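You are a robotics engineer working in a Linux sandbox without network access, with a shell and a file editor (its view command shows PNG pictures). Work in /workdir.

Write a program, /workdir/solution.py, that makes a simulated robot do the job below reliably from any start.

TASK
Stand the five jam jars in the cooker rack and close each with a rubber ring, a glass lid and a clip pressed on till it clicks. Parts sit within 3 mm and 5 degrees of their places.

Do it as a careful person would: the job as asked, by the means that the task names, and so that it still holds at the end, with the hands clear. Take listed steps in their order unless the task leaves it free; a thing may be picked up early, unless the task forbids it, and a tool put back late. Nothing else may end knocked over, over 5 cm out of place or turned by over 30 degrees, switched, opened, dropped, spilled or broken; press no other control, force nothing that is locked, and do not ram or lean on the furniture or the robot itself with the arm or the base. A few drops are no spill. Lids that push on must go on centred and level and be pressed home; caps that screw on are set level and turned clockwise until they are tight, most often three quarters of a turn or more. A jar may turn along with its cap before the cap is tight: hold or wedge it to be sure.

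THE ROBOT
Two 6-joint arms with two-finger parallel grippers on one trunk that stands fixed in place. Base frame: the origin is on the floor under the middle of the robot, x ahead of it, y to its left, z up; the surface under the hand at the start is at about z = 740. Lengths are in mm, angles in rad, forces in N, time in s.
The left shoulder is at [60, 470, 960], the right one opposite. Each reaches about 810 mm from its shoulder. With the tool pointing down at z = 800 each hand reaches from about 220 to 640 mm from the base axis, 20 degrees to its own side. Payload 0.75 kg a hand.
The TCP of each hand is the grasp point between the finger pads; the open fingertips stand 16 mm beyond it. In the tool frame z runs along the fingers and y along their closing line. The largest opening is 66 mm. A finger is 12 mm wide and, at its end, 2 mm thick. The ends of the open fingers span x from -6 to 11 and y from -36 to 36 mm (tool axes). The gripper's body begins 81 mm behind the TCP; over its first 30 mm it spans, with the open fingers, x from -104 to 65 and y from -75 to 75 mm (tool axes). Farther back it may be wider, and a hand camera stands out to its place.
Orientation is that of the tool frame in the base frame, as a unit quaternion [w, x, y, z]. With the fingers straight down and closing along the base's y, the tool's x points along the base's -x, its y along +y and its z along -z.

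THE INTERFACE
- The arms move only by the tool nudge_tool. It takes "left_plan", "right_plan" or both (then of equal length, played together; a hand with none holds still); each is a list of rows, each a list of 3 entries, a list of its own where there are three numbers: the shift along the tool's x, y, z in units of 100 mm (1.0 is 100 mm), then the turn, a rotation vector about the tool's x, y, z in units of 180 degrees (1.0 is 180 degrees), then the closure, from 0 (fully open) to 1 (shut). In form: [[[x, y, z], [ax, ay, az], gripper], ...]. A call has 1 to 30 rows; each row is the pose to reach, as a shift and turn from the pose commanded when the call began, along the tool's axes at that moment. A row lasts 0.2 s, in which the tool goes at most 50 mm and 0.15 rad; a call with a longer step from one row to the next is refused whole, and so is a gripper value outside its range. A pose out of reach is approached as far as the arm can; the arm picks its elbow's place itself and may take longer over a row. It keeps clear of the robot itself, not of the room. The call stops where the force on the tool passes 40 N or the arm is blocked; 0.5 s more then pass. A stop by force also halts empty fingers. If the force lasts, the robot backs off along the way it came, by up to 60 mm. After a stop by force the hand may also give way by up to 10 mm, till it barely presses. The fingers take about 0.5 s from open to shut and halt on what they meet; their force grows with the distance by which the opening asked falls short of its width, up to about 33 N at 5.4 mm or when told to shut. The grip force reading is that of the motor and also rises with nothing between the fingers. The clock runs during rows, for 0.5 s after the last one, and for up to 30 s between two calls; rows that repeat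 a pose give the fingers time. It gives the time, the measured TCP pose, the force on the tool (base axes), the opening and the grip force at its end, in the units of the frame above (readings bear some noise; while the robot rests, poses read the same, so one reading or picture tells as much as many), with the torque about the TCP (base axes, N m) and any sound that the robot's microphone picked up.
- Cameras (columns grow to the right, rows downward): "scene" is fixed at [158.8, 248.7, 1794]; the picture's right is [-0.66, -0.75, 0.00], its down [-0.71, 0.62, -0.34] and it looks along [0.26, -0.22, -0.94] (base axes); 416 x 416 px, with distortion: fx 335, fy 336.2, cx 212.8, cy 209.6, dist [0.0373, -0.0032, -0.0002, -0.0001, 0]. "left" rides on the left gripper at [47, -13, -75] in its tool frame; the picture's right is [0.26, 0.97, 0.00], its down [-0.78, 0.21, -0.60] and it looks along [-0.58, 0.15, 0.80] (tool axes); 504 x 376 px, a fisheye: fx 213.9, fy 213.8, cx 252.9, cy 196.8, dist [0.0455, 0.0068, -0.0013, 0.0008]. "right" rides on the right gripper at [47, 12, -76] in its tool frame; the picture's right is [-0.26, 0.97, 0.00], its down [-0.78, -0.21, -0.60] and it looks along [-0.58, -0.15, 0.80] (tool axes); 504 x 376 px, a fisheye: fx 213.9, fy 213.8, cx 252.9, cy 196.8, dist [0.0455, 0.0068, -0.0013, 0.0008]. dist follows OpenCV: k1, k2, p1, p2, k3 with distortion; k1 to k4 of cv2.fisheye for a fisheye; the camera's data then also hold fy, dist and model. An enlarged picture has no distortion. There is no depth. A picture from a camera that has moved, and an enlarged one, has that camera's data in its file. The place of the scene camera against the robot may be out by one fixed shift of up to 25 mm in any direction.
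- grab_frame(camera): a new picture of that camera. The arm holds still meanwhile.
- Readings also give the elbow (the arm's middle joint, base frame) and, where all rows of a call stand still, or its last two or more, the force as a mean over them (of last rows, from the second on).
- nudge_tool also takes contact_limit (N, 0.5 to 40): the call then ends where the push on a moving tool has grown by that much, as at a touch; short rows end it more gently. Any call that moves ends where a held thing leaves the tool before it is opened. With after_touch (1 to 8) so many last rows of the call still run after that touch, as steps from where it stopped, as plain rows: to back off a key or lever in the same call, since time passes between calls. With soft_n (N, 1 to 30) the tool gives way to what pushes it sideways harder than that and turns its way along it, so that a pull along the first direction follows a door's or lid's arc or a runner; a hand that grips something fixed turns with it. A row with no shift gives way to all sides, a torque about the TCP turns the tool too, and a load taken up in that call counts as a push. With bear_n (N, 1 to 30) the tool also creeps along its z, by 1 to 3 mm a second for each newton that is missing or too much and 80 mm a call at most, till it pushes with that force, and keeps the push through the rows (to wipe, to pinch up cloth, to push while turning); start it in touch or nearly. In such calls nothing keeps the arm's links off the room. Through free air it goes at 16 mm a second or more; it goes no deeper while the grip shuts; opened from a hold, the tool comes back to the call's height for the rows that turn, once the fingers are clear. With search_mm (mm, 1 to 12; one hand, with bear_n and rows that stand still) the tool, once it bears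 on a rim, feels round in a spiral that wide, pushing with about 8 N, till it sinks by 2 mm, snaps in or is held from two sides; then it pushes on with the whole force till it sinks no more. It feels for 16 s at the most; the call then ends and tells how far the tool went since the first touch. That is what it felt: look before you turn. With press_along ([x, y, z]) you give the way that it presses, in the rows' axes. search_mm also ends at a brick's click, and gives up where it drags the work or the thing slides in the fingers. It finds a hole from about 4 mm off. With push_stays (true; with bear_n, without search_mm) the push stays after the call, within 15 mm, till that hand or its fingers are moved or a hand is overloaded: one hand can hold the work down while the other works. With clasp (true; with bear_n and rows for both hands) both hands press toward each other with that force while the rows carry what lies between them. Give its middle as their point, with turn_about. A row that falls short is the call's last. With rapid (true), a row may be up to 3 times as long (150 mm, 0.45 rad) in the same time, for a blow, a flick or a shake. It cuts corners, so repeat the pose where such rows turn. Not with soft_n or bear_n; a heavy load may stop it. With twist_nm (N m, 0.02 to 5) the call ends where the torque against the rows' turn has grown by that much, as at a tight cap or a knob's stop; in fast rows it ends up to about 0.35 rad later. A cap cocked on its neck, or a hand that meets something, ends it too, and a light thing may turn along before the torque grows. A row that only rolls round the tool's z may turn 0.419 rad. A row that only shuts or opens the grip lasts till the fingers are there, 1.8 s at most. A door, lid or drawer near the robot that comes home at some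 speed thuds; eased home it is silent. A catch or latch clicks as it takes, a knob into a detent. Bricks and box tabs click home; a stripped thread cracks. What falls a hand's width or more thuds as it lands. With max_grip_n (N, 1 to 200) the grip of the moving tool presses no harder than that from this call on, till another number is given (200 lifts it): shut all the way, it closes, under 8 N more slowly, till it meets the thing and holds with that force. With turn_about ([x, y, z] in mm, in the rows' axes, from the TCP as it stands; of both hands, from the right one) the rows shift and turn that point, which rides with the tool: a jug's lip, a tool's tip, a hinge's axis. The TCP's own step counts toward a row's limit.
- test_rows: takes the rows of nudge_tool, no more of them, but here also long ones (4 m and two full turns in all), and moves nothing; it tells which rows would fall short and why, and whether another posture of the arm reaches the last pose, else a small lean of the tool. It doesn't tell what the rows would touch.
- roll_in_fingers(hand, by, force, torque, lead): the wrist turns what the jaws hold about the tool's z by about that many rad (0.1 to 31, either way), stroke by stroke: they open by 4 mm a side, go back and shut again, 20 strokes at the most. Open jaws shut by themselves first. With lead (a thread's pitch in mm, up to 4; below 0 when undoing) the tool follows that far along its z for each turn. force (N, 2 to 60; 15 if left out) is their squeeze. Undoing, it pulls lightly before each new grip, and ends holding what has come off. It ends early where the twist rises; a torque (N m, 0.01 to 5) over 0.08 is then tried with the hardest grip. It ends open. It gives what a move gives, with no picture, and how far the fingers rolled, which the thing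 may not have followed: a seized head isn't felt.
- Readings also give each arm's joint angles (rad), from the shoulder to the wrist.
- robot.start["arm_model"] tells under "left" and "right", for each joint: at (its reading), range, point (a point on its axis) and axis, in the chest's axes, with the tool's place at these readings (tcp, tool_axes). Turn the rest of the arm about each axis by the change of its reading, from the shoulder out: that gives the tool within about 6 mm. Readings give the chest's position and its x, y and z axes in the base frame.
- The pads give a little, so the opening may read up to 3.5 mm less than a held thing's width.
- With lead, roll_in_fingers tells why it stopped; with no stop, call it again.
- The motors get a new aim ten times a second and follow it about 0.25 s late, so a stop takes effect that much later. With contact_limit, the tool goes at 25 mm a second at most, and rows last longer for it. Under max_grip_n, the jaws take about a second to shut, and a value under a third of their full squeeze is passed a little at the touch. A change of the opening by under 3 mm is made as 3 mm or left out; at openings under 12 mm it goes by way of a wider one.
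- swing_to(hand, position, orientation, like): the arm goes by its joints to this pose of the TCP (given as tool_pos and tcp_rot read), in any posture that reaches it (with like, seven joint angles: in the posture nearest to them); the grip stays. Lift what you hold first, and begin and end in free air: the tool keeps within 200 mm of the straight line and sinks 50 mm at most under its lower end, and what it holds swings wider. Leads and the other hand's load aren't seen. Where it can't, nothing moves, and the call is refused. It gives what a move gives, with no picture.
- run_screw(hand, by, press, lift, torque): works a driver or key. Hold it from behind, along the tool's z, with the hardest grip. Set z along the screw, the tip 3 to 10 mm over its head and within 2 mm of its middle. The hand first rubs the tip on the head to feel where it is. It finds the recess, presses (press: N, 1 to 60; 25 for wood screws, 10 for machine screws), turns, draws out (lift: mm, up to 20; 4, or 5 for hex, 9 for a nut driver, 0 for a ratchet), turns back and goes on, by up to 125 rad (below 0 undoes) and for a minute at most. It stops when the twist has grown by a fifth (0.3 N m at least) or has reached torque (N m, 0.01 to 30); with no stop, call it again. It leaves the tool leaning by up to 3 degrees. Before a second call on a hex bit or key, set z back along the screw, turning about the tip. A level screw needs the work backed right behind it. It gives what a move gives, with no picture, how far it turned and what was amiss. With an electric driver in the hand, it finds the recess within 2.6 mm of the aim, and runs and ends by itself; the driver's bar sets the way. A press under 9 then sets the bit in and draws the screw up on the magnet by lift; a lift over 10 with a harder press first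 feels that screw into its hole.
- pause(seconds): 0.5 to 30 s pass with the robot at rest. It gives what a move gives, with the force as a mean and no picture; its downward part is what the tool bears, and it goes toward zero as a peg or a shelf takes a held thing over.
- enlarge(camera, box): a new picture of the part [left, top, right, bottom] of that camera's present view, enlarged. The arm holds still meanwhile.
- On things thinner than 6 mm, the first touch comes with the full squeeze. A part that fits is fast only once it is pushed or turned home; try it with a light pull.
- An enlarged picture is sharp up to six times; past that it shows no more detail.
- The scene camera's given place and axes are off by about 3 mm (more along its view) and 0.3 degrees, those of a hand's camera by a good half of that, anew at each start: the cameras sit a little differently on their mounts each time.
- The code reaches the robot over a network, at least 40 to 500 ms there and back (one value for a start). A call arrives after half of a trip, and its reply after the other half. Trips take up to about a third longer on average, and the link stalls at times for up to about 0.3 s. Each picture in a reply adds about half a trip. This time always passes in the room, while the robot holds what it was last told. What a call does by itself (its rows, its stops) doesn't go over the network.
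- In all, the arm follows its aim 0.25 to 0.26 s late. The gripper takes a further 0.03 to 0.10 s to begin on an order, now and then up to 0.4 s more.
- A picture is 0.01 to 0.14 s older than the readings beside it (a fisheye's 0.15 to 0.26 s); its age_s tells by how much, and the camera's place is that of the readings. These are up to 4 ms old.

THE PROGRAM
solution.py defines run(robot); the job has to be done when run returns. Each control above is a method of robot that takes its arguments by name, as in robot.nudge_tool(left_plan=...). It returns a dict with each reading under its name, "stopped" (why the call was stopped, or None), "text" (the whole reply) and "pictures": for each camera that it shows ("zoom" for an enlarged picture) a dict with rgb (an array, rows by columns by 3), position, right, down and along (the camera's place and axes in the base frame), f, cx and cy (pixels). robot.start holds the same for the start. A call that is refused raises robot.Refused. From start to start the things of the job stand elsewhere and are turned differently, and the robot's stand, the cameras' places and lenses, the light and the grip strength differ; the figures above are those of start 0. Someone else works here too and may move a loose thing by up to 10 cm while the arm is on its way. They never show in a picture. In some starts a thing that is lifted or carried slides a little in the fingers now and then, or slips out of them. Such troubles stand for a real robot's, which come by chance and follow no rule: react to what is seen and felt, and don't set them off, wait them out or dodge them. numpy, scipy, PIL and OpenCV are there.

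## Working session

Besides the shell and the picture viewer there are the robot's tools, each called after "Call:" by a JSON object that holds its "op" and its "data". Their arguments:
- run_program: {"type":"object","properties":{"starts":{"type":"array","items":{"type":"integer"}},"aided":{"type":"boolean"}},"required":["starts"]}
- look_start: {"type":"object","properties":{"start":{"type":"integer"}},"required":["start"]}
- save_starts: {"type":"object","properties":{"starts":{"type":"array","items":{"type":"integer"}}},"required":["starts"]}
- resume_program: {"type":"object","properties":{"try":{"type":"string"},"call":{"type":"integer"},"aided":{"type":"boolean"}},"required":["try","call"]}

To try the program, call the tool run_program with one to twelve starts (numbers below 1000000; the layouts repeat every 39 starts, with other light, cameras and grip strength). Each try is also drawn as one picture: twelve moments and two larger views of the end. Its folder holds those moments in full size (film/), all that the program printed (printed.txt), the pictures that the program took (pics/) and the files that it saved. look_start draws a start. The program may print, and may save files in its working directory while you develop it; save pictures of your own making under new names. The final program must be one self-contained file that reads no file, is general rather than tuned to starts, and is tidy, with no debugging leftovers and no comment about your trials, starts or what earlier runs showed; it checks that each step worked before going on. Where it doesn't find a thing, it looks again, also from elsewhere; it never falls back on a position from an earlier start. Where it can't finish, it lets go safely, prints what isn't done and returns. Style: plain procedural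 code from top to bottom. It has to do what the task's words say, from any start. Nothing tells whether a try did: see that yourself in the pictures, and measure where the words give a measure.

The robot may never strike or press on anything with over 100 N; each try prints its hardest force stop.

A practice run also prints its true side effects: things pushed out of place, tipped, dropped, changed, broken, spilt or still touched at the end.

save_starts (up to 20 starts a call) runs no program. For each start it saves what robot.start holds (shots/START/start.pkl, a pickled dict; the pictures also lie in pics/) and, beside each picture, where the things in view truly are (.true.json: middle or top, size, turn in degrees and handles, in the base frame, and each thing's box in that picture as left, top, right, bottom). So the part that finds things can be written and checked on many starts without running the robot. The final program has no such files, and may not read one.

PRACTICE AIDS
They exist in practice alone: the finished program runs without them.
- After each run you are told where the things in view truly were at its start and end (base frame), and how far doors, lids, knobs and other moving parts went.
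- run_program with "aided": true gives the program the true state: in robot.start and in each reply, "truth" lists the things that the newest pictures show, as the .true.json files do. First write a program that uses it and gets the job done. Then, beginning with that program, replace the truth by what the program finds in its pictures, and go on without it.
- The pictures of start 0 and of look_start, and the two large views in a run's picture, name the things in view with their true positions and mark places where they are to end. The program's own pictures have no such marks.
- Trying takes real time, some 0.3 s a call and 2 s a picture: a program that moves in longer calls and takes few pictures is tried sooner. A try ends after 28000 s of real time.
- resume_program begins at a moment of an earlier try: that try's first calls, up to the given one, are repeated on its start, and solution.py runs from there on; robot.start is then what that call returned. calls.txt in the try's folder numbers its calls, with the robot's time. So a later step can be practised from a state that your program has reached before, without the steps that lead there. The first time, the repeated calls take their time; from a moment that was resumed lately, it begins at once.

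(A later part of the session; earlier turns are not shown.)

```bash
cd /workdir && cat src/c_parts.py src/d_world.py
```

```text
# ---------------------------------------------------------------- the parts and how they look

HEIGHT = {"jar": 66.0, "ring": 2.0, "lid": 11.0, "clip": 14.0}
FLANGE = 60.0
CIRCLES = {"socket": [(27.0, 16), (28.2, 16)],
           "jar": [(22.2, 49), (28, 60), (17.4, 66), (19, 66), (20.4, 60), (28, 54.5)],
           "ring": [(28, 2), (21.2, 2)],
           "lid": [(27.9, 10), (21.4, 5), (26.8, 11), (27.9, 0)]}
TAB_LINE = np.array([[27.1, 7, 2], [34.5, 5.5, 2], [36, 4, 2], [36, -4, 2], [34.5, -5.5, 2], [27.1, -7, 2]])
# A clip lying on its edge: x runs from the shoulders toward the arch, y from leg to leg.
CLIP_HALF = np.array([[-26.3, 31.6], [-21.75, 27.8], [-18.3, 29.4], [0, 29.4], [0, 21.8], [12.5, 9.0]])
CLIP_LINE = np.vstack([CLIP_HALF, CLIP_HALF[::-1] * [1, -1]])


def line_outline(corners, spacing):
    points, along = [], []
    for a, b in zip(corners[:-1], corners[1:]):
        length = np.linalg.norm(b - a)
        count = max(1, int(length / spacing))
        points += [a + (b - a) * (k + 1) / (count + 1) for k in range(count)]
        along += [(b - a) / length] * count
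    return np.array(points), np.array(along)


def outline_of(kind, count=72):
    """Points on a part's edges, in its own frame, and the edges' directions there."""
    if kind == "clip":
        return line_outline(np.c_[CLIP_LINE, [HEIGHT["clip"]] * len(CLIP_LINE)], 1.2)
    return joined([round_outline(height * UP, radius, count)[:2] for radius, height in CIRCLES[kind]])


def solid_outline(kind, eye):
    """As outline_of, but with a ring's tab, and with all the edges of a clip's strip that face an eye at this place."""
    points, along = outline_of(kind, 240 if kind == "ring" else 72)
    if kind == "ring":
        return joined([(points[points[:, 0] < 27], along[points[:, 0] < 27]), line_outline(TAB_LINE, 0.6)])
    if kind != "clip":
        return points, along
    across, middle = np.cross(along, UP), points - 7 * UP
    edges = [line_outline(np.array([[x, y, 0], [x, y, 14]]), 2.0) for x, y in CLIP_LINE]
    for side, level in ((-1, -1), (-1, 1), (1, -1), (1, 1)):
        shown = (side * ((eye - middle) * across).sum(1) > 0) | (level * (eye[2] - 7) > 0)
        edges.append(((middle + 0.4 * side * across + 7 * level * UP)[shown], along[shown]))
    return joined(edges)


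def fit_outline(view, outline, pose, spread, thin=False):
    """The pose, within about spread of the given one, at which the outline lies best on the picture's edges.

    With thin, the outline is a thin bright line. Also gives the share of the outline that was found.
    """
    image, spread = log_colours(view), np.asarray(spread, float)
    image[view["fingers"] > 0] = np.nan
    in_sight = sample(view["fingers"], project(view, placed(pose, outline[0]))[None])[0] != 1
    points, along = (part[in_sight] for part in outline)
    if len(points) < 15:
        return pose, 0.0
    trials = np.random.default_rng(1).uniform(-1, 1, (2500, 6))
    trials[0] = 0
    total, rows = np.zeros(6), np.arange(len(points))[:, None]
    for scale in (1, 0.6, 0.35, 0.2, 0.1, 0.05, 0.025):
        pixels, normals = outline_pixels(view, placed(pose, points), along @ pose[1].T, 0 * along)
        slope = np.stack([((project(view, placed(moved(pose, 0.01 * move), points)) - pixels) * normals).sum(1) * 100
                          for move in np.diag(spread * scale)], 1)
        shifts = slope @ trials.T
        reach = int(min(abs(shifts).max(), 150)) + 8
        values = sample(image, pixels[:, None] + normals[:, None] * np.arange(-reach, reach + 0.1, 0.5)[None, :, None])
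        if thin:
            side = int(round(1.6 * view["f"] / np.linalg.norm(pose[0] - view["place"]) + 2))
            grey = values.mean(2)
            strength = np.clip(grey - np.maximum(np.roll(grey, side, 1), np.roll(grey, -side, 1)), 0, None)
        else:
            strength = np.linalg.norm(np.roll(values, 2, 1) - np.roll(values, -2, 1), axis=2) / 1.7
        strength = np.nan_to_num(strength / (strength + 0.08)).astype(np.float32)
        smooth = cv2.GaussianBlur(strength, (0, 0), sigmaX=max(0.7, shifts.std() / 4), sigmaY=1e-3)
        scores = smooth[rows, np.clip(np.round(2 * (shifts + reach)).astype(int), 0, 4 * reach)].mean(0)
        scores -= 0.004 * ((total + trials * scale) ** 2 * (spread > 0)).sum(1)
        best = trials[np.argsort(-scores)[:5]].mean(0) * scale
        pose, total = moved(pose, best * spread), total + best
    return pose, float((strength[:, 2 * reach - 1:2 * reach + 2].max(1) > 0.4).mean())


def fit_part(view, kind, pose, spread):
    return fit_outline(view, solid_outline(kind, (view["place"] - pose[0]) @ pose[1]), pose, spread)


def edge_directions(plan):
    """For each cell, how clearly an edge runs there and which way, as a vector at twice its normal's angle."""
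    gx, gy = (np.nan_to_num(cv2.Sobel(plan, cv2.CV_32F, k, 1 - k) / 8).reshape(plan.shape[:2] + (-1,)) for k in (0, 1))
    xx, yy, xy = (cv2.GaussianBlur(g.mean(2), (0, 0), 0.8) for g in (gx * gx, gy * gy, gx * gy))
    return np.stack([xx - yy, 2 * xy]) / (xx + yy + 0.035 ** 2)


def outline_match(directions, points, along, grain):
    """How well the edges agree with the outline, for each place of its origin."""
    middle = int(44 / grain)
    kernels = np.zeros((2, 2 * middle + 1, 2 * middle + 1), np.float32)
    cells = tuple(np.round(points[:, :2].T / grain).astype(int) + middle)
    np.add.at(kernels[0], cells, along[:, 1] ** 2 - along[:, 0] ** 2)
    np.add.at(kernels[1], cells, -2 * along[:, 0] * along[:, 1])
    return sum(cv2.filter2D(d, -1, k, borderType=cv2.BORDER_CONSTANT) for d, k in zip(directions, kernels)) / len(points)


def tints(view, points):
    """Redness, greenness against blue, and brightness at these points, as logarithms."""
    r, g, b = np.nan_to_num(sample(log_colours(view), project(view, points)[None])[0]).T
    return r - g, g - b, (r + g + b) / 3


def has_colour(view, kind, pose):
    """Whether jam is red, rubber orange and a lid pale green where this part would be."""
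    if kind == "jar":
        red, green, _ = tints(view, placed(pose, np.vstack([circle(49 * UP, r) for r in (10, 15, 20)])))
        return np.mean((red > 0.3) & (green < 0.15)) > 0.3
    if kind == "ring":
        red, green, _ = tints(view, placed(pose, circle(2 * UP, 24.6)))
        return np.mean((red > 0.35) & (green > 0.18)) > 0.6
    if kind == "lid":
        red, green, light = tints(view, placed(pose, np.vstack([circle(10 * UP, r) for r in (8, 16, 23)])))
        around = tints(view, placed(pose, circle(5 * UP, 37)))[2]
        if pose[0][2] > PLATE + 30:
            return np.mean(red < 0.1) > 0.5
        return np.mean((red < 0) & (green > 0.01)) > 0.5 and np.median(light) > np.percentile(around, 30) + 0.3
    return True


def tab_turned(view, pose):
    """A ring's pose, turned so that its x axis points along the tab, or None if no tab shows."""
    outward = circle(0 * UP, 1, 180)
    ring, *beyond = sample(log_colours(view), project(view, placed(pose, [2 * UP + r * outward for r in (25, 30.5, 32, 33.5)])))
    unlike = np.mean(beyond, 0) - ring
    alike = np.nan_to_num(np.clip(1 - np.linalg.norm(unlike - 0.5 * unlike.mean(1, keepdims=True), axis=1) / 0.25, 0, 1))
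    left, tab, right = (np.mean([np.roll(alike, k + side) for k in range(-3, 4)], 0) for side in (-11, 0, 11))
    fit = tab - np.maximum(left, right)
    pose, quality = fit_outline(view, line_outline(TAB_LINE, 0.6), (pose[0], pose[1] @ rot_z(heading(outward[fit.argmax()]))), [0, 0, 0, 0, 0, 0.08])
    return pose if quality > 0.5 and fit.max() > 0.2 else None


def spot(view, kind, near, within, most=4):
    """Parts of a kind that rest at about near's height within this distance: (quality, pose), the best first."""
    grain, found = 1.3, []
    grid = plan_grid(near, within + 36, grain)
    pixel_size = np.linalg.norm(near - view["place"]) / view["f"]
    points, along = outline_of(kind)
    if kind == "clip":
        grey = log_colours(view, 0.6).mean(2)
        ridges = cv2.morphologyEx(grey, cv2.MORPH_TOPHAT, np.ones((int(1.2 / pixel_size) * 2 + 3,) * 2))
        plan = sample(cv2.GaussianBlur(ridges, (0, 0), 0.7 / pixel_size), project(view, grid + HEIGHT[kind] * UP))
        directions, yaws = edge_directions(plan), np.radians(np.arange(0, 360, 6))
        scores = np.array([outline_match(directions, points @ rot_z(yaw).T, along @ rot_z(yaw).T, grain) for yaw in yaws])
    else:
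        image, yaws = log_colours(view, max(0.8, 0.5 / pixel_size)), [0.0]
        scores = np.mean([outline_match(edge_directions(sample(image, project(view, grid + points[k, 2] * UP))),
                                        points[k:k + 72], along[k:k + 72], grain) for k in (0, 72)], 0)[None]
    best = scores.max(0) * (np.linalg.norm(grid - near, axis=2) < within)
    peaks = np.argwhere((best == cv2.dilate(best, np.ones((13, 13)))) & (best > 0.22))
    for cell in map(tuple, peaks[np.argsort(-best[tuple(peaks.T)])][:3 * most]):
        pose = grid[cell], rot_z(yaws[scores[(slice(None),) + cell].argmax()])
        if len(found) < most and has_colour(view, kind, pose) and all(apart(pose[0], other[0]) > 30 for _, other in found):
            pose, quality = fit_outline(view, (points, along), pose, [2.5, 2.5, 0, 0, 0, 0.09 * (kind == "clip")], kind == "clip")
            if quality > 0.5:
                found.append((quality, pose))
    return sorted(found, key=lambda entry: -entry[0])


def orange_in(view, known):
    """Where a picture shows rubber that belongs to none of the known rings."""
    colours = log_colours(view)
    orange = np.float32((colours[..., 0] - colours[..., 1] > 0.35) & (colours[..., 1] - colours[..., 2] > 0.18))
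    for pose in known:
        for line in [circle(UP, radius) for radius in (21, 25, 29)] + [TAB_LINE]:
            cv2.polylines(orange, [project(view, placed(pose, line)).clip(-9999, 9999).astype(np.int32)], True, 0,
                          int(6 * view["f"] / np.linalg.norm(pose[0] - view["place"])) + 1)
    return cv2.GaussianBlur(orange, (0, 0), 1.0)


def stray_ring(views, near, within, known):
    """The pose of an unknown ring that lies or leans any way about here, from its colour in several pictures; or None."""
    masks, rng = [orange_in(view, known) for view in views], np.random.default_rng(2)

    def orange(points):
        return np.mean([np.nan_to_num(sample(mask, project(view, points))) for mask, view in zip(masks, views)], 0)

    points = at_height(near, TABLE) + rng.uniform([-within - 25, -within - 25, 0], [within + 25, within + 25, 100], (900, 900, 3))
    points = points[orange(points) > 0.55]
    if len(points) < 10:
        return None
    band, beside = circle(UP, 24.6), np.vstack([circle(UP, 19), circle(UP, 30.2)])
    tilts = rot_z(rng.uniform(0, 2 * np.pi, 30000))[:, :, 0] * 1.5 * rng.uniform(0, 1, (30000, 1)) ** 1.5
    tries = np.c_[rng.choice(points, 30000) - Rotation.from_rotvec(tilts).apply(rng.choice(band, 30000)), tilts]
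    for scale in (1, 0.7, 0.5, 0.35, 0.2, 0.1, 0.05, 0):
        axes = undone(Rotation.from_rotvec(tries[:, 3:]).as_matrix())
        scores = orange(tries[:, None, :3] + band @ axes).mean(1) - orange(tries[:, None, :3] + beside @ axes).mean(1)
        best = tries[np.argsort(-scores)[:80]]
        tries = np.repeat(best, 50, 0) + scale * rng.normal(0, [2.5, 2.5, 4, 0.12, 0.12, 0], (4000, 6))
    pose = best[0, :3], turn(best[0, 3:])
    note(views[0], "stray", "ring", pose, scores.max(), (0 * UP, np.eye(3)))  #dev
    if scores.max() < 0.3:
        return None
    outward = circle(0 * UP, 1, 120)
    tab = np.mean([orange(placed(pose, (r * outward + UP) @ rot_z(side))[None])[0] for r in (31, 33.5) for side in (-0.1, 0, 0.1)], 0)
    return pose[0], pose[1] @ rot_z(heading(outward[tab.argmax()]))


def locate(view, kind, near):
    """The pose of a part that lies about here, or None; it counts as level unless a tilt fits clearly better."""
    yaw = rot_z(heading(near[1][:, 0]))
    starts = [(near[0], yaw)] + [pose for _, pose in spot(view, kind, near[0], 22, 1)]
    pose, quality = max((fit_outline(view, outline_of(kind), start, [2.5, 2.5, 2, 0, 0, 0.05 * (kind == "clip")], kind == "clip")
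                         for start in starts), key=lambda fit: fit[1])
    for start in (pose, near) if near[1][2, 2] < 0.999 else (pose,):
        tilted, better = fit_outline(view, outline_of(kind), start, [4, 4, 4, 0.2, 0.2, 0], kind == "clip")
        if better > quality + 0.1:
            pose, quality = tilted, better
    note(view, "sight", kind, pose, quality, (near[0], near[1] if kind == "clip" else np.eye(3)))  #dev
    if quality < 0.55 or not has_colour(view, kind, pose):
        return None
    if kind != "clip":
        pose = pose[0], pose[1] @ rot_z(heading(near[1][:, 0] @ pose[1]))
    return (tab_turned(view, pose) or pose) if kind == "ring" else pose


# ---------------------------------------------------------------- what lies where

KINDS = ("jar", "ring", "lid", "clip")
SEAT = {"socket": PLATE, "jar": PLATE, "ring": PLATE + FLANGE, "lid": PLATE + FLANGE + 2, "clip": PLATE + FLANGE + 13.4}
STACK_TOP = (SOCKET_TOP, PLATE + 66, PLATE + 66, PLATE + 73, PLATE + 87)
RING_STAND = TABLE + 20.0
OVERHEAD = 895.0
CELL = 5.0
CELLS = plan_grid(np.array([550.0, 100.0, TABLE]), 800, CELL)
MAP = {"bare": np.zeros(CELLS.shape[:2], bool), "height": np.zeros(CELLS.shape[:2]), "room": np.zeros(CELLS.shape[:2])}
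PARTS = []
STACKS = []


def cell_of(points):
    return tuple(np.moveaxis(np.clip(np.round((points - CELLS[0, 0])[..., :2] / CELL).astype(int), 0, len(CELLS) - 1), -1, 0))


def map_large_things():
    """Give a height to what hides much of the table: the rings' board is low, the card behind the rack rises steeply."""
    solid = cv2.morphologyEx(np.uint8(~MAP["bare"]), cv2.MORPH_OPEN, cv2.getStructuringElement(cv2.MORPH_ELLIPSE, (15, 15)))
    labels, board = cv2.connectedComponents(solid)[1], np.zeros(solid.shape, bool)
    for place in (part["pose"][0] for part in PARTS if part["pose"][0][2] > TABLE + 10):
        board |= (solid > 0) & (labels == labels[cell_of(place)]) & (apart(CELLS, place) < 120)
    ahead = CELLS - RACK["centre"]
    card = (solid > 0) & ~board & (ahead[..., 0] > 125) & (abs(ahead[..., 1]) < 380)
    rise = np.minimum(3 * CELL * cv2.distanceTransform(solid, cv2.DIST_L2, 5), 260)
    MAP["height"] = np.maximum(cv2.dilate(card * (TABLE + rise), np.ones((5, 5))), board * (TABLE + 10))
    MAP["room"] = CELL * cv2.distanceTransform(1 - solid, cv2.DIST_L2, 5)


def middle_of(part):
    return placed(part["pose"], [-7.0 * (part["kind"] == "clip"), 0, 0])


def remember(kind, pose, quality, seated=False, misfits=0):
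    """Note a part, how surely it was seen, whether it sits in its place, and how often it would not go on."""
    PARTS.append(dict(kind=kind, pose=pose, quality=quality, seated=seated, misfits=misfits))


def forget(part):
    PARTS[:] = [other for other in PARTS if other is not part]


def parts_at(stack):
    return [part for part in PARTS if apart(part["pose"][0], stack["place"]) < 35]


def obstacles(without=None):
    """Upright cylinders round what stands on the rack and the table, as rows of x, y, radius and top, without those at a given place."""
    rows = [(*place[:2], 15, PLATE + 35) for place in on_rack(HANDLES)]
    rows += [(*stack["place"][:2], 29.5, STACK_TOP[stack["done"]]) for stack in STACKS]
    rows += [(*middle_of(part)[:2], 36 if part["kind"] == "clip" else 28, part["pose"][0][2] + HEIGHT[part["kind"]]) for part in PARTS]
    return np.array([row for row in np.array(rows) if without is None or apart(row, without) > 10])


def ground_under(points):
    return np.maximum(MAP["height"][cell_of(points)], np.where(apart(points, RACK["centre"]) < PLATE_RADIUS + 3, PLATE, TABLE))


def hand_points(gap):
    """Points on the fingers and on the gripper's body, in the tool frame."""
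    rail = [(x, y, -81) for x in (-25, 25) for y in np.linspace(-75, 75, 7)]
    camera = [(x, y, z) for x, z in ((45, -75), (65, -75), (65, -111), (55, -150)) for y in (-38, -13, 13, 38)]
    block = [(x, y, z) for x, z in ((-55, -81), (-80, -81), (-104, -81), (-104, -111), (-55, -150)) for y in (-30, 0, 30)]
    return np.vstack([finger_points(gap), rail, camera, block])


def clearance(poses, points, cylinders):
    """For each of many tool poses, the least distance of the tool's points from the things on the table."""
    world = poses[0][:, None] + points @ undone(poses[1])
    ground = ground_under(world)
    least = world[..., 2] - ground + 25 * ((ground < RING_STAND) & (world[..., 2] > ground - 3))
    for cylinder in cylinders[apart(cylinders[:, None], poses[0]).min(1) < 220]:
        least = np.minimum(least, np.maximum(apart(world, cylinder) - cylinder[2], world[..., 2] - cylinder[3]))
    return least.min(1)


def overhead(hand, pose):
    """The pose lifted over all that stands on the table, and drawn in a little where the arm is stretched."""
    rise = np.maximum(OVERHEAD - pose[0][..., 2:], 0)
    outward = (pose[0] - HAND * pose[1][..., 2] - shoulder(hand)) * [1, 1, 0]
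    reach = np.linalg.norm(outward, axis=-1, keepdims=True)
    return pose[0] + rise * (UP - np.clip((reach - 540) / 300, 0, 0.15) * outward / reach), pose[1]


def travel(robot, hand, goal, like=None):
    """Rise, swing over everything and come down to a pose; False if the move was stopped."""
    arm = ARM[hand]
    if true_pose(hand)[0][2] < OVERHEAD - 15 and not follow(robot, hand, [overhead(hand, true_pose(hand))], 20):
        return False
    end = joints_to_reach(hand, overhead(hand, goal), joints_to_reach(hand, goal) if like is None else like)
    points = np.vstack([hand_points(66), arm["load"]])
    for rise in np.arange(0, 0.65, 0.1):
        middle = (arm["q"] + end) / 2 + rise * np.array([0, -1, 0.5, 0, 0, 0])
        path = np.vstack([np.linspace(arm["q"], middle, 12), np.linspace(middle, end, 12)])
        room = clearance(tool_at(hand, path.T, arm["faults"]), points, obstacles())
        if room.min() > min(40, room[0] - 3, room[-1] - 3):
            break
    if (rise > 0 and not swing(robot, hand, middle)) or not swing(robot, hand, end):
        return False
    return goal[0][2] > OVERHEAD or follow(robot, hand, [goal], 20)


def park(robot, hand):
    pose = np.array([260.0, -560.0 * SIDE[hand], 1010.0]), aim(-0.3 * SIDE[hand], 0.1)
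    for _ in range(2):
        if not ARM[hand]["parked"]:
            ARM[hand]["parked"] = travel(robot, hand, pose) if STACKS else swing(robot, hand, joints_to_reach(hand, pose))
    return ARM[hand]["parked"]


def make_way_for(robot, hand):
    return park(robot, "left" if hand == "right" else "right")


def look_over(robot, centre, swivel=0.0, aside=0.0):
    """A picture of a patch of the table from high above, or from a little aside; None where neither hand gets one."""
    for hand in sorted(SIDE, key=lambda hand: apart(centre, shoulder(hand))):
        pose = vantage(hand, centre + aside, 330, swivel, lean=0.15 if centre[0] < 700 else 0.5, high=0.5)
        if pose is not None and pose[0][2] > OVERHEAD - 15 and make_way_for(robot, hand) and travel(robot, hand, pose):
            return look(robot, hand, circle(centre + 10 * UP, 145))
    return None


def note_parts(view, centre):
    """Add the loose parts that a picture shows; of two sightings at one place the better one counts."""
    for kind, height in (("jar", TABLE), ("lid", TABLE), ("clip", TABLE), ("ring", RING_STAND), ("ring", TABLE)):
        for quality, pose in spot(view, kind, at_height(centre, height), 170, 6):
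            if kind == "ring":
                pose = tab_turned(view, pose) or pose
            rivals = [other for other in PARTS if apart(middle_of(other), middle_of(dict(kind=kind, pose=pose))) < 45]
            if (quality > (0.7 if kind == "clip" else 0.6) and apart(pose[0], RACK["centre"]) > PLATE_RADIUS + 15
                    and all(quality > other["quality"] for other in rivals)):
                for rival in rivals:
                    forget(rival)
                remember(kind, pose, quality)


def missing(kind):
    """How many parts of a kind are neither in the rack nor seen."""
    return sum(stack["done"] <= KINDS.index(kind) for stack in STACKS) - sum(part["kind"] == kind for part in PARTS)


def patches(shift=0.0):
    """Middles of overlapping patches that cover the table, in an order that keeps the way short."""
    return [np.array([x + shift, y + shift, TABLE]) for k, y in enumerate(range(630, -451, -180)) for x in (330, 520, 710)[::1 - k % 2 * 2]]


def survey(robot, centres, swivel=0.0, wanted=None):
    """Look over these patches, or only till no part of the wanted kinds is missing."""
    for centre in centres:
        if wanted and all(missing(kind) <= 0 for kind in wanted):
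            break
        view = look_over(robot, centre, swivel)
        if view is not None:
            MAP["bare"] |= is_table(sample(log_colours(view, 1.5), project(view, CELLS))) & (apart(CELLS, centre) < 260)
            note_parts(view, centre)
            if wanted:
                drop_false_parts()


def drop_false_parts():
    """Forget what lies on the card, and the weakest sightings where there are too many."""
    PARTS[:] = sorted((part for part in PARTS if MAP["height"][cell_of(part["pose"][0])] < TABLE + 20), key=lambda part: part["quality"])
    for part in PARTS[:]:
        if missing(part["kind"]) < 0:
            forget(part)


def follow_rack(view):
    """Shift the rack and its stacks to where a picture from above shows its holes, if that is elsewhere."""
    match = match_holes(view, RACK["centre"], 150, RACK["yaw"] + np.radians(np.arange(-36, 36, 4)))
    if match is None:
        return
    holes, seen = match[0] - match[0].mean(0), match[1] - match[1].mean(0)
    yaw = np.arctan2(np.cross(holes, seen)[:, 2].sum(), (holes * seen).sum())
    centre = (match[1] - match[0] @ rot_z(yaw).T).mean(0)
    say("rack seen", centre - RACK["centre"], np.degrees(wrap(yaw - RACK["yaw"])))  #dev
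    if apart(centre, RACK["centre"]) + 76 * abs(wrap(yaw - RACK["yaw"])) > 3:
        for stack in STACKS:
            stack.update(place=centre + rot_z(yaw - RACK["yaw"]) @ (stack["place"] - RACK["centre"]), tab=stack["tab"] + yaw - RACK["yaw"])
        RACK.update(centre=centre, yaw=yaw)


def look_for_stray_ring(robot, centre):
    views = [look_over(robot, centre, aside=70 * flat(angle)) for angle in (0, 2.1, 4.2)]
    known = [part["pose"] for part in PARTS if part["kind"] == "ring"]
    known += [(at_height(stack["place"], SEAT["ring"]), rot_z(stack["tab"])) for stack in STACKS if stack["done"] > 1]
    pose = stray_ring(views, centre, 150, known) if all(views) else None
    if pose is not None and MAP["height"][cell_of(pose[0])] < TABLE + 40:
        remember("ring", pose, 1.0)
```

```bash
cd /workdir && cat src/e_plan.py
```

```text
# ---------------------------------------------------------------- choosing a hand, a hold and a way

YAWS = np.radians(np.arange(0, 360, 15))
SUMS = (np.arange(24)[:, None] + np.arange(24)) % 24
LEANS = ((8, 0.3), (20, 0.0), (32, 0.2), (43, 0.6), (53, 1.5))
FINGERTIP = np.array([[-1.35, 0, 16], [9, 0, 16]])
HOVER = 45.0
RELAY_COST = 3.0
ASTRIDE = np.array([7.0, 0, 0]), rot_y(-np.pi / 2)
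ONE_TURN = np.where(YAWS == 0, 0, np.inf)


def tips_at(point, axes):
    """The tool pose with these axes whose fingertips stand on both sides of a point and reach down to its height."""
    place = point - axes @ [3.85 - 4.1 * np.clip(axes[2, 0] / 0.48, -1, 1), 0, 16]
    return place + (point[2] - placed((place, axes), FINGERTIP)[:, 2].min()) * UP, axes


def new_hold(pose, gap, widths, cost, pinch=None):
    """A tool pose in a part's frame, the opening before and on the part, the cost by turn about the part, and any point pinched."""
    return dict(pose=pose, gap=gap, widths=widths, cost=cost + 0 * YAWS, pinch=pinch)


def by_the_tab(azimuth, lean, depth, cost):
    """A hold on the edges of a ring's tab, close to its root, where the tab is widest; the inner corners reach this far below it."""
    axes = aim(azimuth, np.radians(lean))
    corner, higher = finger_points(0)[[0, 4] if azimuth else [2, 6]] @ axes.T
    overhang = max(0, (corner[0] - higher[0]) / (higher[2] - corner[2])) * (depth + 2)
    return new_hold((np.array([27.5 + overhang, 0, -depth]) - corner, axes), 30, (8, 15.5), cost + ONE_TURN)


def pinches(point, wall, widths, cost):
    """Holds on a wall that runs this way through a point; they serve to move a part, not to fit it."""
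    return [new_hold(tips_at(point, aim(azimuth, np.radians(lean))), 17, widths, cost + extra, point)
            for azimuth in (wall, wall + np.pi) for lean, extra in LEANS + ((48, 1.0), (60, 2.0), (67, 2.5))]


def holds_of(kind):
    """Glass is taken across from any side. A ring stays round only when held by its tab. A clip is fitted by its legs."""
    if kind == "ring":
        holds = [by_the_tab(np.pi, lean, min(2.7, 8 - 10.35 * np.sin(np.radians(lean))), cost) for lean, cost in LEANS]
        holds += [by_the_tab(np.pi, lean, 2, 2.0) for lean in (0, -12)]
        holds += [by_the_tab(0.0, lean, 2, 2.0 + cost) for lean, cost in LEANS]
        return holds + pinches(np.array([24.6, 0, -2]), np.pi / 2, (2.5, 10), np.where(np.cos(YAWS) < 0.8, 2.0, np.inf))
    if kind == "clip":
        axes = aim(0.0, np.radians(-40))
        holds = [new_hold((np.array([-6.0, 0, 6]) - axes @ FINGERTIP.mean(0), axes), 66, (58, 64), ONE_TURN)]
        for a, b in ((CLIP_LINE[k], CLIP_LINE[k + 1]) for k in (2, 4, 5, 6, 8)):
            holds += pinches(at_height((a + b) / 2, 7), heading(b - a), (0.5, 4), 0.3 + ONE_TURN)
        return holds
    return [new_hold(tips_at((48 if kind == "jar" else 2) * UP, aim(0.0, np.radians(lean))), 66, (52, 58), cost) for lean, cost in LEANS]


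HOLDS = {kind: holds_of(kind) for kind in KINDS}


def tool_for(frames, hold):
    """The tool's pose on a part in this frame, or in each of many; a pinch stays upright on a part that leans."""
    if hold["pinch"] is not None:
        axes = rot_z(heading(frames[1][..., 0]))
        frames = frames[0] + (frames[1] - axes) @ hold["pinch"], axes
    return composed(frames, hold["pose"])


def reach_cost(hand, poses):
    """How awkward it is for the arm to come down to each pose; infinite where it cannot."""
    q = joints_to_reach(hand, poses, rounds=2)
    margin = joint_margin(hand, q)
    for higher in (raised(poses, HOVER), overhead(hand, poses)) if margin.max() > 0 else ():
        there = joints_to_reach(hand, higher, q, rounds=2)
        margin = np.where((joint_margin(hand, there) > 0) & (abs(there - q)[[3, 5]].max(0) < 0.9), margin, -1)
    return np.where(margin > 0, 4.4 * np.exp(-margin / 0.08) + 0.3 * q[3] ** 2 + 0.03 * q[5] ** 2, np.inf)


def strain(holds, frames, cylinders):
    """Costs by hand, hold and frame of having the tool at a part that lies in each of these frames."""
    poses = [tool_for(frames, hold) for hold in holds]
    room = np.array([clearance(pose, hand_points(hold["gap"]), cylinders) - 2 for pose, hold in zip(poses, holds)])
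    poses = tuple(np.concatenate(part) for part in zip(*poses))
    reach = np.array([reach_cost(hand, poses).reshape(room.shape) for hand in SIDE])
    if any(hold["gap"] < 66 for hold in holds):
        reach += 2.0 * (clearance(raised(poses, HOVER), finger_points(66), cylinders).reshape(room.shape) < 3)
    return reach + np.where(room > 0, 4 * np.exp(-abs(room) / 5), np.inf)


def hover_over(pose):
    """The lowest of a few heights over a pose at which the fingers can be wide open."""
    heights = HOVER + np.arange(0, 80, 15)
    room = clearance((pose[0] + np.outer(heights, UP), pose[1]), finger_points(66), obstacles())
    return heights[np.argmax(np.r_[room[:-1], np.inf] > 3)]


def turned_round(pose, turns=YAWS):
    axes = pose[1] @ rot_z(turns)
    return pose[0] + 0 * axes[..., 0], axes


def seat_of(kind, stack):
    """The frames, by yaw, that a part may have on a stack."""
    return composed(turned_round((at_height(stack["place"], SEAT[kind]), np.eye(3))), ASTRIDE if kind == "clip" else LEVEL)


def tab_cost(angle):
    """The cost of a clip whose legs stand square to this angle from a ring's tab."""
    gap = np.degrees(np.arcsin(abs(np.cos(angle))))
    return np.where(gap < 32, np.inf, 0.5 * (gap < 48))


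def seat_costs(kind, stack, holds):
    """Costs by hand, hold, the hold's turn about the part, and yaw of putting a part on a stack."""
    cylinders, fitting = obstacles(stack["place"]), [hold for hold in holds if hold["pinch"] is None]
    costs = np.full((2, len(holds), 24, 24), np.inf)
    costs[:, :len(fitting)] = strain(fitting, seat_of(kind, stack), cylinders)[..., SUMS]
    if kind == "clip":
        costs += tab_cost(YAWS - stack["tab"])
    if kind == "ring":
        for_clip = strain(HOLDS["clip"][:1], seat_of("clip", stack), cylinders)[:, 0, SUMS] + tab_cost(YAWS)[:, None]
        for_clip = np.minimum(for_clip.min(1), 8).sum(0)
        costs += for_clip - for_clip.min()
    return costs


def pick_costs(part, cylinders):
    """Costs by hand, hold and turn of taking a part."""
    holds = HOLDS[part["kind"]]
    return strain(holds, turned_round(part["pose"]), cylinders) + [hold["cost"] for hold in holds]


def free_spots():
    """Places on the bare table near the robot, well clear of everything."""
    spots, cylinders = CELLS[::4, ::4][MAP["room"][::4, ::4] > 44], np.vstack([obstacles(), (*RACK["centre"][:2], PLATE_RADIUS, PLATE)])
    spots = spots[((apart(spots[:, None], cylinders) - cylinders[:, 2]).min(1) > 46) & (spots[:, 0] < 520) & (abs(spots[:, 1]) < 420)]
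    chosen = []
    for place in sorted(spots, key=lambda place: abs(place[1]) + 0.5 * abs(place[0] - 330)):
        if all(apart(place, other) > 25 + 2 * len(chosen) for other in chosen):
            chosen.append(place)
    return chosen


def cheapest(parts, picks, ends, tries=0):
    """The cheapest move of one of the parts to one of the ends, each given as (costs, frames, stack); varied after many tries."""
    totals = np.array(picks)[:, None] + np.array([costs.min(-1) for costs, _, _ in ends])
    totals += np.random.default_rng(tries).uniform(0, max(0, tries - 3), (len(parts), 1) + totals.shape[2:4] + (1,))
    p, e, h, f, o = np.unravel_index(totals.argmin(), totals.shape)
    (costs, frames, stack), kind = ends[e], parts[p]["kind"]
    y = costs[h, f, o].argmin()
    return dict(cost=totals.min(), part=parts[p], kind=kind, hand=list(SIDE)[h], hold=HOLDS[kind][f], turn=YAWS[o],
                stack=stack, end=(frames[0][y], frames[1][y]))


def plan_move(parts, stack, directly=True):
    """The next move that brings one of the parts to a stack: directly, or to a place from where that goes well.

    Such a place is a free spot on the table or, for a ring, another open jar.
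    """
    kind = parts[0]["kind"]
    holds = HOLDS[kind]
    picks = [pick_costs(part, obstacles(middle_of(part))) for part in parts]
    seat = seat_costs(kind, stack, holds)
    ends = [(seat if directly else seat + np.inf, seat_of(kind, stack), stack)]
    if max(seat.min(), np.min(picks)) < np.inf and cheapest(parts, picks, ends)["cost"] > RELAY_COST + np.min(picks) + 0.5:
        onward = (seat.min(-1) + [hold["cost"] for hold in holds])[..., None]
        frames = [turned_round((place, np.eye(3))) for place in free_spots()]
        relays = [(strain(holds, at, obstacles())[..., SUMS], at, None) for at in frames]
        for jar in STACKS if kind == "ring" else ():
            if jar["done"] == 1 and jar is not stack and not parts_at(jar):
                relays.append((seat_costs(kind, jar, holds), seat_of(kind, jar), jar))
        for costs, frames, jar in relays:
            worth = np.minimum((costs + onward).min((0, 1, 2)), seat.min() + 12)
            ends.append((costs + worth + RELAY_COST, frames, jar))
    move = cheapest(parts, picks, ends, stack["tries"])
    return move if move["cost"] < np.inf else None


def plan_flip(part):
    """The move that rights a lid lying on its back: it is swung well past its edge and let go close over a free spot."""
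    hold = new_hold(tips_at(2 * UP, aim(0.0, np.radians(-40))), 66, (52, 58), 0.0)
    frames = [(place + 42 * UP, rot_z(YAWS) @ rot_y(np.radians(-115))) for place in free_spots()]
    picks = strain([hold], turned_round(part["pose"]), obstacles(middle_of(part)))[:, 0]
    ends = np.array([strain([hold], at, obstacles())[:, 0] for at in frames]).reshape(-1, 2, 24)
    totals = picks[:, :, None] + ends[:, :, None]
    if not np.isfinite(totals).any():
        return None
    e, h, o, y = np.unravel_index(totals.argmin(), totals.shape)
    return dict(cost=totals.min(), part=part, kind="lid", hand=list(SIDE)[h], hold=hold, turn=YAWS[o], stack=None,
                end=turned_round((frames[e][0], frames[e][1][y]), -YAWS[o]))


def in_the_racks_lee(part):
    """Whether a part will be much harder to take once the rack is full."""
    rack = obstacles()[:len(HANDLES) + len(STACKS)]
    full = np.vstack([rack, [(*stack["place"][:2], 30, STACK_TOP[-1]) for stack in STACKS]])
    return pick_costs(part, full).min() > pick_costs(part, rack).min() + RELAY_COST
```

```bash
cd /workdir && cat src/f_job.py src/dev.py build.sh exp/full.py exp/e8.py st.sh show.py
```

```text
# ---------------------------------------------------------------- taking and putting

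UNDER = {"jar": "socket", "ring": "jar", "lid": "ring", "clip": "lid"}
ENTRY = {"jar": 19, "ring": 20, "lid": 8, "clip": 29}
STIFFNESS = np.array([330, 330, 330, 100, 140, 40])
PADS = FINGERTIP.mean(0) - 4 * UP, np.eye(3)
SLIDES = [np.array([x, 0, z, 0, pitch, 0]) for x in (0, -4, 4) for z in (0, 5) for pitch in (0, -0.25, 0.25)]
TAB_TAPER = 0.4


def lowest_tip(pose):
    return placed(pose, FINGERTIP)[:, 2].min()


def angle_between(a, b):
    return np.linalg.norm(turn_vector(a[1] @ b[1].T))


def sight(robot, hand, kind, near):
    """The pose of a part from close by, or None if it is not about where it should be."""
    view = look(robot, hand, np.vstack([circle(near[0], 52), circle(near[0] + HEIGHT[kind] * UP, 52)]), 2)
    return locate(view, kind, near)


def in_hand(view, move, held):
    """A held part's pose in the tool frame as the picture shows it, or None; it may have slid or swung between the pads.

    The fingers hide most of a ring, but close further as its tapered tab slides out; it levels itself on the jar.
    """
    kind, hand = move["kind"], move["hand"]
    if kind == "ring":
        held = composed(held, (np.array([(ARM[hand]["gap"] - move["grip"]) / TAB_TAPER, 0, 0]), np.eye(3)))
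        move["grip"] = ARM[hand]["gap"]
    tool, between, fits = tool_of(view, hand), composed(inverted(PADS), held), []
    points, along = solid_outline(kind, placed(inverted(composed(tool, held)), view["place"]))
    outline, pads = (placed(between, points), along @ between[1].T), composed(tool, PADS)
    for slide in SLIDES[:1] if kind == "ring" else SLIDES:
        spread = [2, 1.5, 0.5, 0.02, 0.02, 0.04] if kind == "ring" else [2.5, 2, 2.5, 0.02, 0.12 if fits else 0.03, 0.04]
        pose, quality = fit_outline(view, outline, moved(pads, slide), spread)
        fits.append((quality - 0.008 * np.linalg.norm(pose[0] - pads[0]) - 0.1 * angle_between(pose, pads) - 0.04 * bool(fits), pose))
    score, pose = max(fits, key=lambda fit: fit[0])
    note(view, "held" if pose is fits[0][1] else "HELD WIDE", kind, composed(pose, between), score, composed(tool, held))  #dev
    if score < 0.3:
        return held if kind == "ring" else None
    return composed(inverted(tool), composed(pose, between))


def is_gripping(move):
    low, high = move["hold"]["widths"]
    return low < ARM[move["hand"]]["gap"] < high


def rise(robot, hand, height):
    return true_pose(hand)[0][2] > OVERHEAD - 30 or follow(robot, hand, [raised(true_pose(hand), height)], 8)


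def let_go(robot, move):
    """Open the fingers, lift them clear and open them all the way."""
    hand = move["hand"]
    set_gap(robot, hand, move["hold"]["gap"])
    ARM[hand]["load"] = np.zeros((0, 3))
    rise(robot, hand, hover_over(true_pose(hand)))
    if move["hold"]["gap"] < 66:
        set_gap(robot, hand, 66)


def take(robot, move):
    """Shut the fingers on a part; gives its pose in the tool frame, or None with the hand open and clear."""
    hand, kind, part, hold = move["hand"], move["kind"], move["part"], move["hold"]
    planned = tool_for(turned_round(part["pose"], move["turn"]), hold)
    if not (make_way_for(robot, hand) and travel(robot, hand, raised(planned, hover_over(planned)), joints_to_reach(hand, planned))):
        return None
    pose = sight(robot, hand, kind, part["pose"])
    if pose is None:
        forget(part)
        return None
    part.update(pose=pose, quality=2.0, seated=False)
    goal = tool_for(turned_round(pose, move["turn"]), hold)
    if apart(goal[0], planned[0]) > 10 or angle_between(goal, planned) > 0.25:
        return None
    if hold["gap"] < 66:
        set_gap(robot, hand, hold["gap"])
    entry = np.clip(pose[0][2] + min(HEIGHT[kind], FLANGE) + 3 - lowest_tip(goal), 7, 22)
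    if lower(robot, hand, goal, entry, FINGERTIP.mean(0)):
        if apart(true_pose(hand)[0], goal[0]) > 2.5:
            follow(robot, hand, [goal], 4, touching=True)
        set_gap(robot, hand, 0)
        move["grip"] = ARM[hand]["gap"]
        forget(part)
        say("grip", kind, ARM[hand]["gap"], "miss", true_pose(hand)[0] - goal[0], "F", ARM[hand]["force"])  #dev
        if is_gripping(move):
            return composed(inverted(true_pose(hand)), pose)
    say("NOT GRIPPED", true_pose(hand)[0] - goal[0], "F", ARM[hand]["force"])  #dev
    let_go(robot, move)
    return None


def has_snapped():
    return any("snap" in sound or "click" in sound for sound in HEARD)


def press(robot, hand, point):
    """Push straight down through a point of the tool, harder and harder till something snaps; then ease off."""
    arm = ARM[hand]
    heights = composed(tool_at(hand, arm["q"][:, None] + 1e-4 * np.eye(6, 7), arm["faults"]), (point, np.eye(3)))[0][:, 2]
    torques = (heights[6] - heights[:6]) / 0.1
    start = joints_for(hand, arm["sent"], arm["q"])
    p0 = true_pose(hand)  #dev
    for force in range(6, 48, 4):
        if has_snapped() or send(robot, hand, [tool_at(hand, start + force * torques / STIFFNESS)] * 3)["stopped"]:
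            break
        if has_snapped() or force > 40: say("press", force, "F", arm["force"], "moved", placed(true_pose(hand), point) - placed(p0, point), np.degrees(angle_between(p0, true_pose(hand))), HEARD)  #dev
    rest = tool_at(hand, arm["q"] + lag_for(hand, arm["q"], 0))
    send(robot, hand, [blend(arm["sent"], rest, part) for part in (0.35, 0.7, 1, 1)])
    return has_snapped()


def come_over(robot, move, goal, height):
    """Carry the held part to this height over a pose of the tool; False if it is no longer in the fingers as it was taken."""
    hand = move["hand"]
    return is_gripping(move) and travel(robot, hand, raised(goal, height), joints_to_reach(hand, goal)) and is_gripping(move)


def fit_on(robot, move, held):
    """Bring a held part down on its stack, and press a clip home; gives the part's pose there, or None."""
    hand, kind, stack, end = move["hand"], move["kind"], move["stack"], move["end"]
    below = at_height(stack["place"], SEAT[UNDER[kind]]), np.eye(3)
    for _ in range(3):
        if not come_over(robot, move, composed(end, inverted(held)), ENTRY[kind] + 27):
            return None
        points = placed(composed(true_pose(hand), held), outline_of(kind)[0])
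        view = look(robot, hand, np.vstack([points, placed(below, outline_of(UNDER[kind])[0])]), 20)
        held, before = in_hand(view, move, held), held
        seen, quality = fit_outline(view, outline_of(UNDER[kind]), below, [4, 4, 1.5 * (kind in ("lid", "clip")), 0, 0, 0])
        note(view, "under", UNDER[kind], seen, quality, below)  #dev
        if held is None or quality < 0.3:
            return None
        if angle_between(held, before) > 0.1:
            costs = seat_costs(kind, stack, [dict(move["hold"], pose=inverted(held))])[list(SIDE).index(hand), 0, 0]
            if costs.min() == np.inf:
                return None
            end = tuple(part[costs.argmin()] for part in seat_of(kind, stack))
            continue
        there = end[0] + seen[0] - below[0], end[1]
        goal = raised(composed(there, inverted(held)), 1.5 if kind == "ring" else -1.0)
        point = placed(held, [-15, 0, 7] if kind == "clip" else 0 * UP)
        HEARD.clear()
        down = lower(robot, hand, goal, ENTRY[kind], point)
        say("down", down, "miss", placed(true_pose(hand), point) - placed(goal, point), "F", ARM[hand]["force"], ARM[hand]["gap"])  #dev
        if down and (kind != "clip" or press(robot, hand, point)):
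            return there
        move["part"]["misfits"] += 1
        rise(robot, hand, 32)
    return None


def set_down(robot, hand, goal):
    """Lower a held part to where it can rest; one that has slid down in the fingers gets there earlier."""
    if not travel(robot, hand, raised(goal, HOVER), joints_to_reach(hand, goal)):
        return False
    lower(robot, hand, goal, 12, FINGERTIP.mean(0))
    return ARM[hand]["gap"] > 0.4 and true_pose(hand)[0][2] < goal[0][2] + 20


def is_seated(kind, pose, end):
    return abs(pose[0][2] - end[0][2]) < 2.5 and apart(pose[0], end[0]) < (6 if kind == "jar" else 3.5) and pose[1][2, 2] > np.cos(0.07)


def carry_out(robot, move):
    """Make one move and look at the result; False if it did not work. A part that will not go on is put back."""
    hand, kind, stack = move["hand"], move["kind"], move["stack"]
    TAG[0] = kind  #dev
    say("MOVE", kind, hand, round(np.degrees(np.arcsin(-move["hold"]["pose"][1][2, 0]))), move["hold"]["gap"], move["cost"], move["part"]["pose"][0], "->", move["end"][0], "seat" if stack else "relay")  #dev
    held = take(robot, move)
    if held is None:
        return False
    taken_at, end = true_pose(hand), None
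    ARM[hand]["load"] = placed(held, circle(0 * UP, 34, 8))
    rise(robot, hand, 32)
    if stack:
        end = fit_on(robot, move, held)
    elif is_gripping(move) and set_down(robot, hand, tool_for(turned_round(move["end"], move["turn"]), move["hold"])):
        end = move["end"]
    worked = end is not None
    if not worked: say("PUT FAILED", ARM[hand]["gap"])  #dev
    if not worked and ARM[hand]["gap"] > 0.4 and set_down(robot, hand, taken_at):
        end = move["part"]["pose"]
    let_go(robot, move)
    if end is None:
        return False
    snapped = worked and kind == "clip" and stack is not None
    if snapped: view = look(robot, hand, placed(end, outline_of(kind)[0]), 35); note(view, "left", kind, *fit_part(view, kind, end, [3, 3, 3, .1, .1, .1]), end); lid = at_height(stack["place"], SEAT["lid"]), np.eye(3); note(view, "  on", "lid", *fit_part(view, "lid", lid, [3, 3, 3, 0, 0, 0]), lid)  #dev
    pose = end if snapped else None if end[1][2, 2] < 0 else sight(robot, hand, kind, end)
    if pose is not None:
        seated = snapped or (worked and kind != "clip" and is_seated(kind, pose, end))
        remember(kind, pose, 2.0, seated, move["part"]["misfits"] + (worked and not seated))
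    return worked and pose is not None


# ---------------------------------------------------------------- the job

MOST_TRIES = 9


def get_bearings(robot):
    """Find the rack and learn on it how both arms and their fingers differ from their readings."""
    park(robot, "right")
    park(robot, "left")
    first = find_rack(robot)
    if first is None:
        return False
    for hand in sorted(SIDE, key=lambda hand: hand != first):
        calibrated = calibrate(robot, hand)
        park(robot, hand)
        say("calibrated", hand, len(ARM[hand]["located"]))  #dev
        if not calibrated:
            return False
        measure_fingers(robot, hand)
    find_handles(ARM["left"]["views"] + ARM["right"]["views"])
    STACKS[:] = [dict(place=place, done=0, tab=0.0, tries=0) for place in on_rack(SOCKETS)]
    return True


def search(robot, kinds, near):
    """Go over the table from new vantages, the nearest first, for as long as a part of these kinds is missing."""
    for shift, swivel in ((80, 0.5), (0, 0.0), (-60, -0.5)):
        survey(robot, sorted(patches(shift), key=lambda centre: apart(centre, near) // 200), swivel, kinds)


def look_again(robot, move):
    """After a move has failed: see whether the rack has shifted, what stands on it, and where a lost part lies."""
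    kind, stack = move["kind"], move["stack"]
    TAG[0] = "again"  #dev
    places = [at_height(place, TABLE) for place in (move["part"]["pose"][0], true_pose(move["hand"])[0])]
    survey(robot, places[:1 + (apart(*places) > 100)], 0.0, [kind])
    view = look_over(robot, RACK["centre"]) if "grip" in move else None
    if view is not None:
        follow_rack(view)
        if stack and kind != "clip" and missing(kind) > 0 and not parts_at(stack):
            seat = at_height(stack["place"], SEAT[kind]), np.eye(3)
            pose = locate(view, kind, seat)
            if pose is not None:
                remember(kind, pose, 1.0, is_seated(kind, pose, seat))
    for centre in [at_height(RACK["centre"], TABLE)] + places:
        if kind == "ring" and missing(kind) > 0:
            look_for_stray_ring(robot, centre)
    search(robot, [kind], places[1])


def work_on(robot, stack):
    """Take one step toward the next part of a stack."""
    kind = KINDS[stack["done"]]
    here = [part for part in parts_at(stack) if part["kind"] == kind]
    for part in here:
        if part["seated"]:
            forget(part)
            stack.update(done=stack["done"] + 1, tries=0, place=at_height(part["pose"][0], PLATE) if kind != "clip" else stack["place"])
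            if kind == "ring":
                stack["tab"] = heading(part["pose"][1][:, 0])
            return
    stack["tries"] += 1
    parts = here or [part for part in PARTS if part["kind"] == kind]
    upturned = [part for part in parts if kind == "lid" and part["misfits"] >= 3]
    move = plan_flip(upturned[0]) if upturned else plan_move(parts, stack) if parts else None
    if move is None:
        say("NO MOVE", kind, [part["pose"][0] for part in parts])  #dev
        stack["tries"] = MOST_TRIES
    elif not carry_out(robot, move):
        look_again(robot, move)


def fill_rack(robot):
    """All jars, then all rings, lids and clips; each time first the stack farthest from the side they come from."""
    for part in PARTS[:]:
        move = plan_move([part], STACKS[0], directly=False) if in_the_racks_lee(part) else None
        if move is not None and not carry_out(robot, move):
            look_again(robot, move)
    while unfinished := [stack for stack in STACKS if stack["done"] < len(KINDS) and stack["tries"] < MOST_TRIES]:
        if len({stack["done"] for stack in STACKS}) == 1 and not any(stack["tries"] for stack in STACKS): keep()  #dev
        work_on(robot, min(unfinished, key=lambda stack: (stack["done"], stack["place"][1] * (-1 if stack["done"] in (1, 2) else 1) - stack["place"][0])))


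def run(robot):
    set_up_arms(robot)
    if get_bearings(robot):
        TAG[0] = "survey"  #dev
        survey(robot, patches())
        map_large_things()
        drop_false_parts()
        say("missing", [missing(kind) for kind in KINDS], RACK)  #dev
        search(robot, KINDS, RACK["centre"])
        keep()  #dev
        fill_rack(robot)
    else:
        print("Not done: the cooker rack could not be found and measured, so nothing was moved.")
    for hand in SIDE:
        park(robot, hand)
    for stack in STACKS:
        if stack["done"] < len(KINDS):
            print("Not done: the place near x %.0f, y %.0f lacks its %s." % (*stack["place"][:2], ", ".join(KINDS[stack["done"]:])))


# ---- development only
import pickle, sys, time, traceback
np.set_printoptions(precision=1, suppress=True, linewidth=220)
LOG=[]; OUT=open('out.txt','w'); NCALL=[0]; CAP=[1200]
def say(*a):
    print(f'[{NCALL[0]}]',*[round(float(x),2) if isinstance(x,(float,np.floating)) else x for x in a],file=OUT); OUT.flush()
class Spy:
    def __init__(s,r): s.r=r; s.start=r.start; s.Refused=r.Refused; s.truth=r.start.get('truth')
    def __getattr__(s,n):
        f=getattr(s.r,n)
        def g(**kw):
            if NCALL[0]>CAP[0]: raise RuntimeError('cap')
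            rep=f(**kw); NCALL[0]+=1
            if 'left_tool_pos' in rep and n!='enlarge': LOG.append(dict(n=n,call=NCALL[0],hands=[h for h in SIDE if h+'_plan' in kw or kw.get('hand')==h],rep={k:v for k,v in rep.items() if k not in ('pictures','truth','text')}))
            if 'truth' in rep: s.truth=rep['truth']
            if rep.get('stopped'): say('STOP',rep['stopped'][:200])
            for l in rep['text'].split('\n'):
                if any(w in l for w in ('sound','click','thud','heard','short','reach','slid')) and l!='heard: snap': say('TEXT',l[:200])
            return rep
        return g
_send=send
def send(robot,hand,poses,closures=None,**o):
    n=len(LOG); r=_send(robot,hand,poses,closures,**o); LOG[-1]['cmd']=[joints_for(hand,p,ARM[hand]['q']) for p in poses]; LOG[-1]['hand']=hand; LOG[-1]['q']=ARM[hand]['q']; LOG[-1]['tag']=TAG[0]; return r
def keep(name='state'):
    A={h:dict(a,views=[]) for h,a in ARM.items()}
    pickle.dump((A,RACK,PARTS,STACKS,MAP,NCALL[0]),open(f'{name}_{NCALL[0]}.pkl','wb')); say('kept',name)
def restore(robot,path):
    a,r,p,st,m,n=pickle.load(open(path,'rb')); ARM.update(a); RACK.update(r); NCALL[0]=n; PARTS[:]=p; STACKS[:]=st; MAP.update(m); [(q.setdefault('misfits',0),q.setdefault('seated',False)) for q in PARTS]
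VIEWS=[]
_look=look
def look(robot,hand,points,margin=8):
    v=_look(robot,hand,points,margin); v['call']=NCALL[0]; v['tag']=TAG[0]; v['mount']=ARM[hand]['mount']; v['gap']=ARM[hand]['gap']; v['rack']=dict(RACK); v['tool']=tool_of(v,hand); VIEWS.append(v); return v
TAG=['']
def truth(robot,name): return [t for t in robot.start['truth'] if t['name']==name]
job=run
def run(robot):
    robot=Spy(robot); t0=time.time()
    try: main(robot)
    except Exception: say(traceback.format_exc()); print('EXC')
    keep('end'); say('real',time.time()-t0,'cpu',time.process_time())
    say('DONE',[s['done'] for s in STACKS]); [v.update(fingers=v['fingers'].astype(np.uint8)) for v in VIEWS]; pickle.dump(VIEWS,open('views.pkl','wb')); pickle.dump(LOG,open('log.pkl','wb'))
def note(view,what,kind,pose,quality,expected):
    view.setdefault('fits',[]).append((kind,pose)); view.setdefault('notes',[]).append((what,kind,pose,quality,expected)); say(' ',what,kind,round(quality,2),pose[0]-expected[0],'deg',np.degrees(turn_vector(pose[1]@expected[1].T)))
def resume(robot,run):
    import glob
    f=sorted(glob.glob(f'/workdir/runs/{run}/state_*.pkl'),key=lambda f:int(f.split('_')[-1][:-4]))
    for p in f:
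        a=pickle.load(open(p,'rb'))[0]
        if all(np.linalg.norm(a[h]['read'][0]-robot.start[h+'_tool_pos'])<4 for h in SIDE): restore(robot,p); return say('resumed',p)
    raise RuntimeError('no state')
#!/bin/bash
cd /workdir; cat src/[a-z]_*.py | grep -v '#dev$' > sol.py
if [ "$1" = final ]; then cp sol.py solution.py; else cat src/[a-z]_*.py src/dev.py $1 > solution.py; fi; python3 -m py_compile solution.py sol.py
main=job
def main(robot):
    resume(robot,'0[12][89]_start*'); drop_false_parts(); STACKS.sort(key=lambda s:-s['place'][0]); [s.setdefault('tab',0.) for s in STACKS]
    for p in PARTS:
        if p['kind']=='ring' and p['pose'][1][0,0]==1: p['pose']=(p['pose'][0],rot_z(np.pi))
    fill_rack(robot); park(robot,'left'); park(robot,'right')
#!/bin/bash
# anomalies of a run
for d in runs/$1_start*; do echo "== $d"; grep -E "FAILED|NOT GRIP|STOP|TEXT|NO MOVE|WIDE|down False|stray|REFUSED|Error|DONE" $d/out.txt | cut -c1-${2:-130} | grep -v "TEXT.*out of reach" | head -${3:-40}; done
import pickle,sys
from sol import *
from lib0 import *
run=lastrun() if sys.argv[1]=='-' else 'runs/'+sys.argv[1]
V=pickle.load(open(run+'/views.pkl','rb')); ims=[]
sel=[v for c in sys.argv[4:] for v in V if (int(c.split(':')[0])<=v['call']<=int(c.split(':')[-1]))]
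for v in sel:
    im=v['rgb'].copy()
    for kind,pose in v.get('fits',[]):
        for p in project(v,placed(pose,solid_outline(kind,(v["place"]-pose[0])@pose[1])[0][::3])): cv2.circle(im,tuple(np.int32(np.clip(p,-9,999).round())),1,(0,0,255),-1)
    cv2.putText(im,f"{v['call']} {v['tag']}",(5,22),0,.7,(255,255,0),2); ims.append(im)
sheet(ims,'a',int(sys.argv[2]),int(sys.argv[3]))
```

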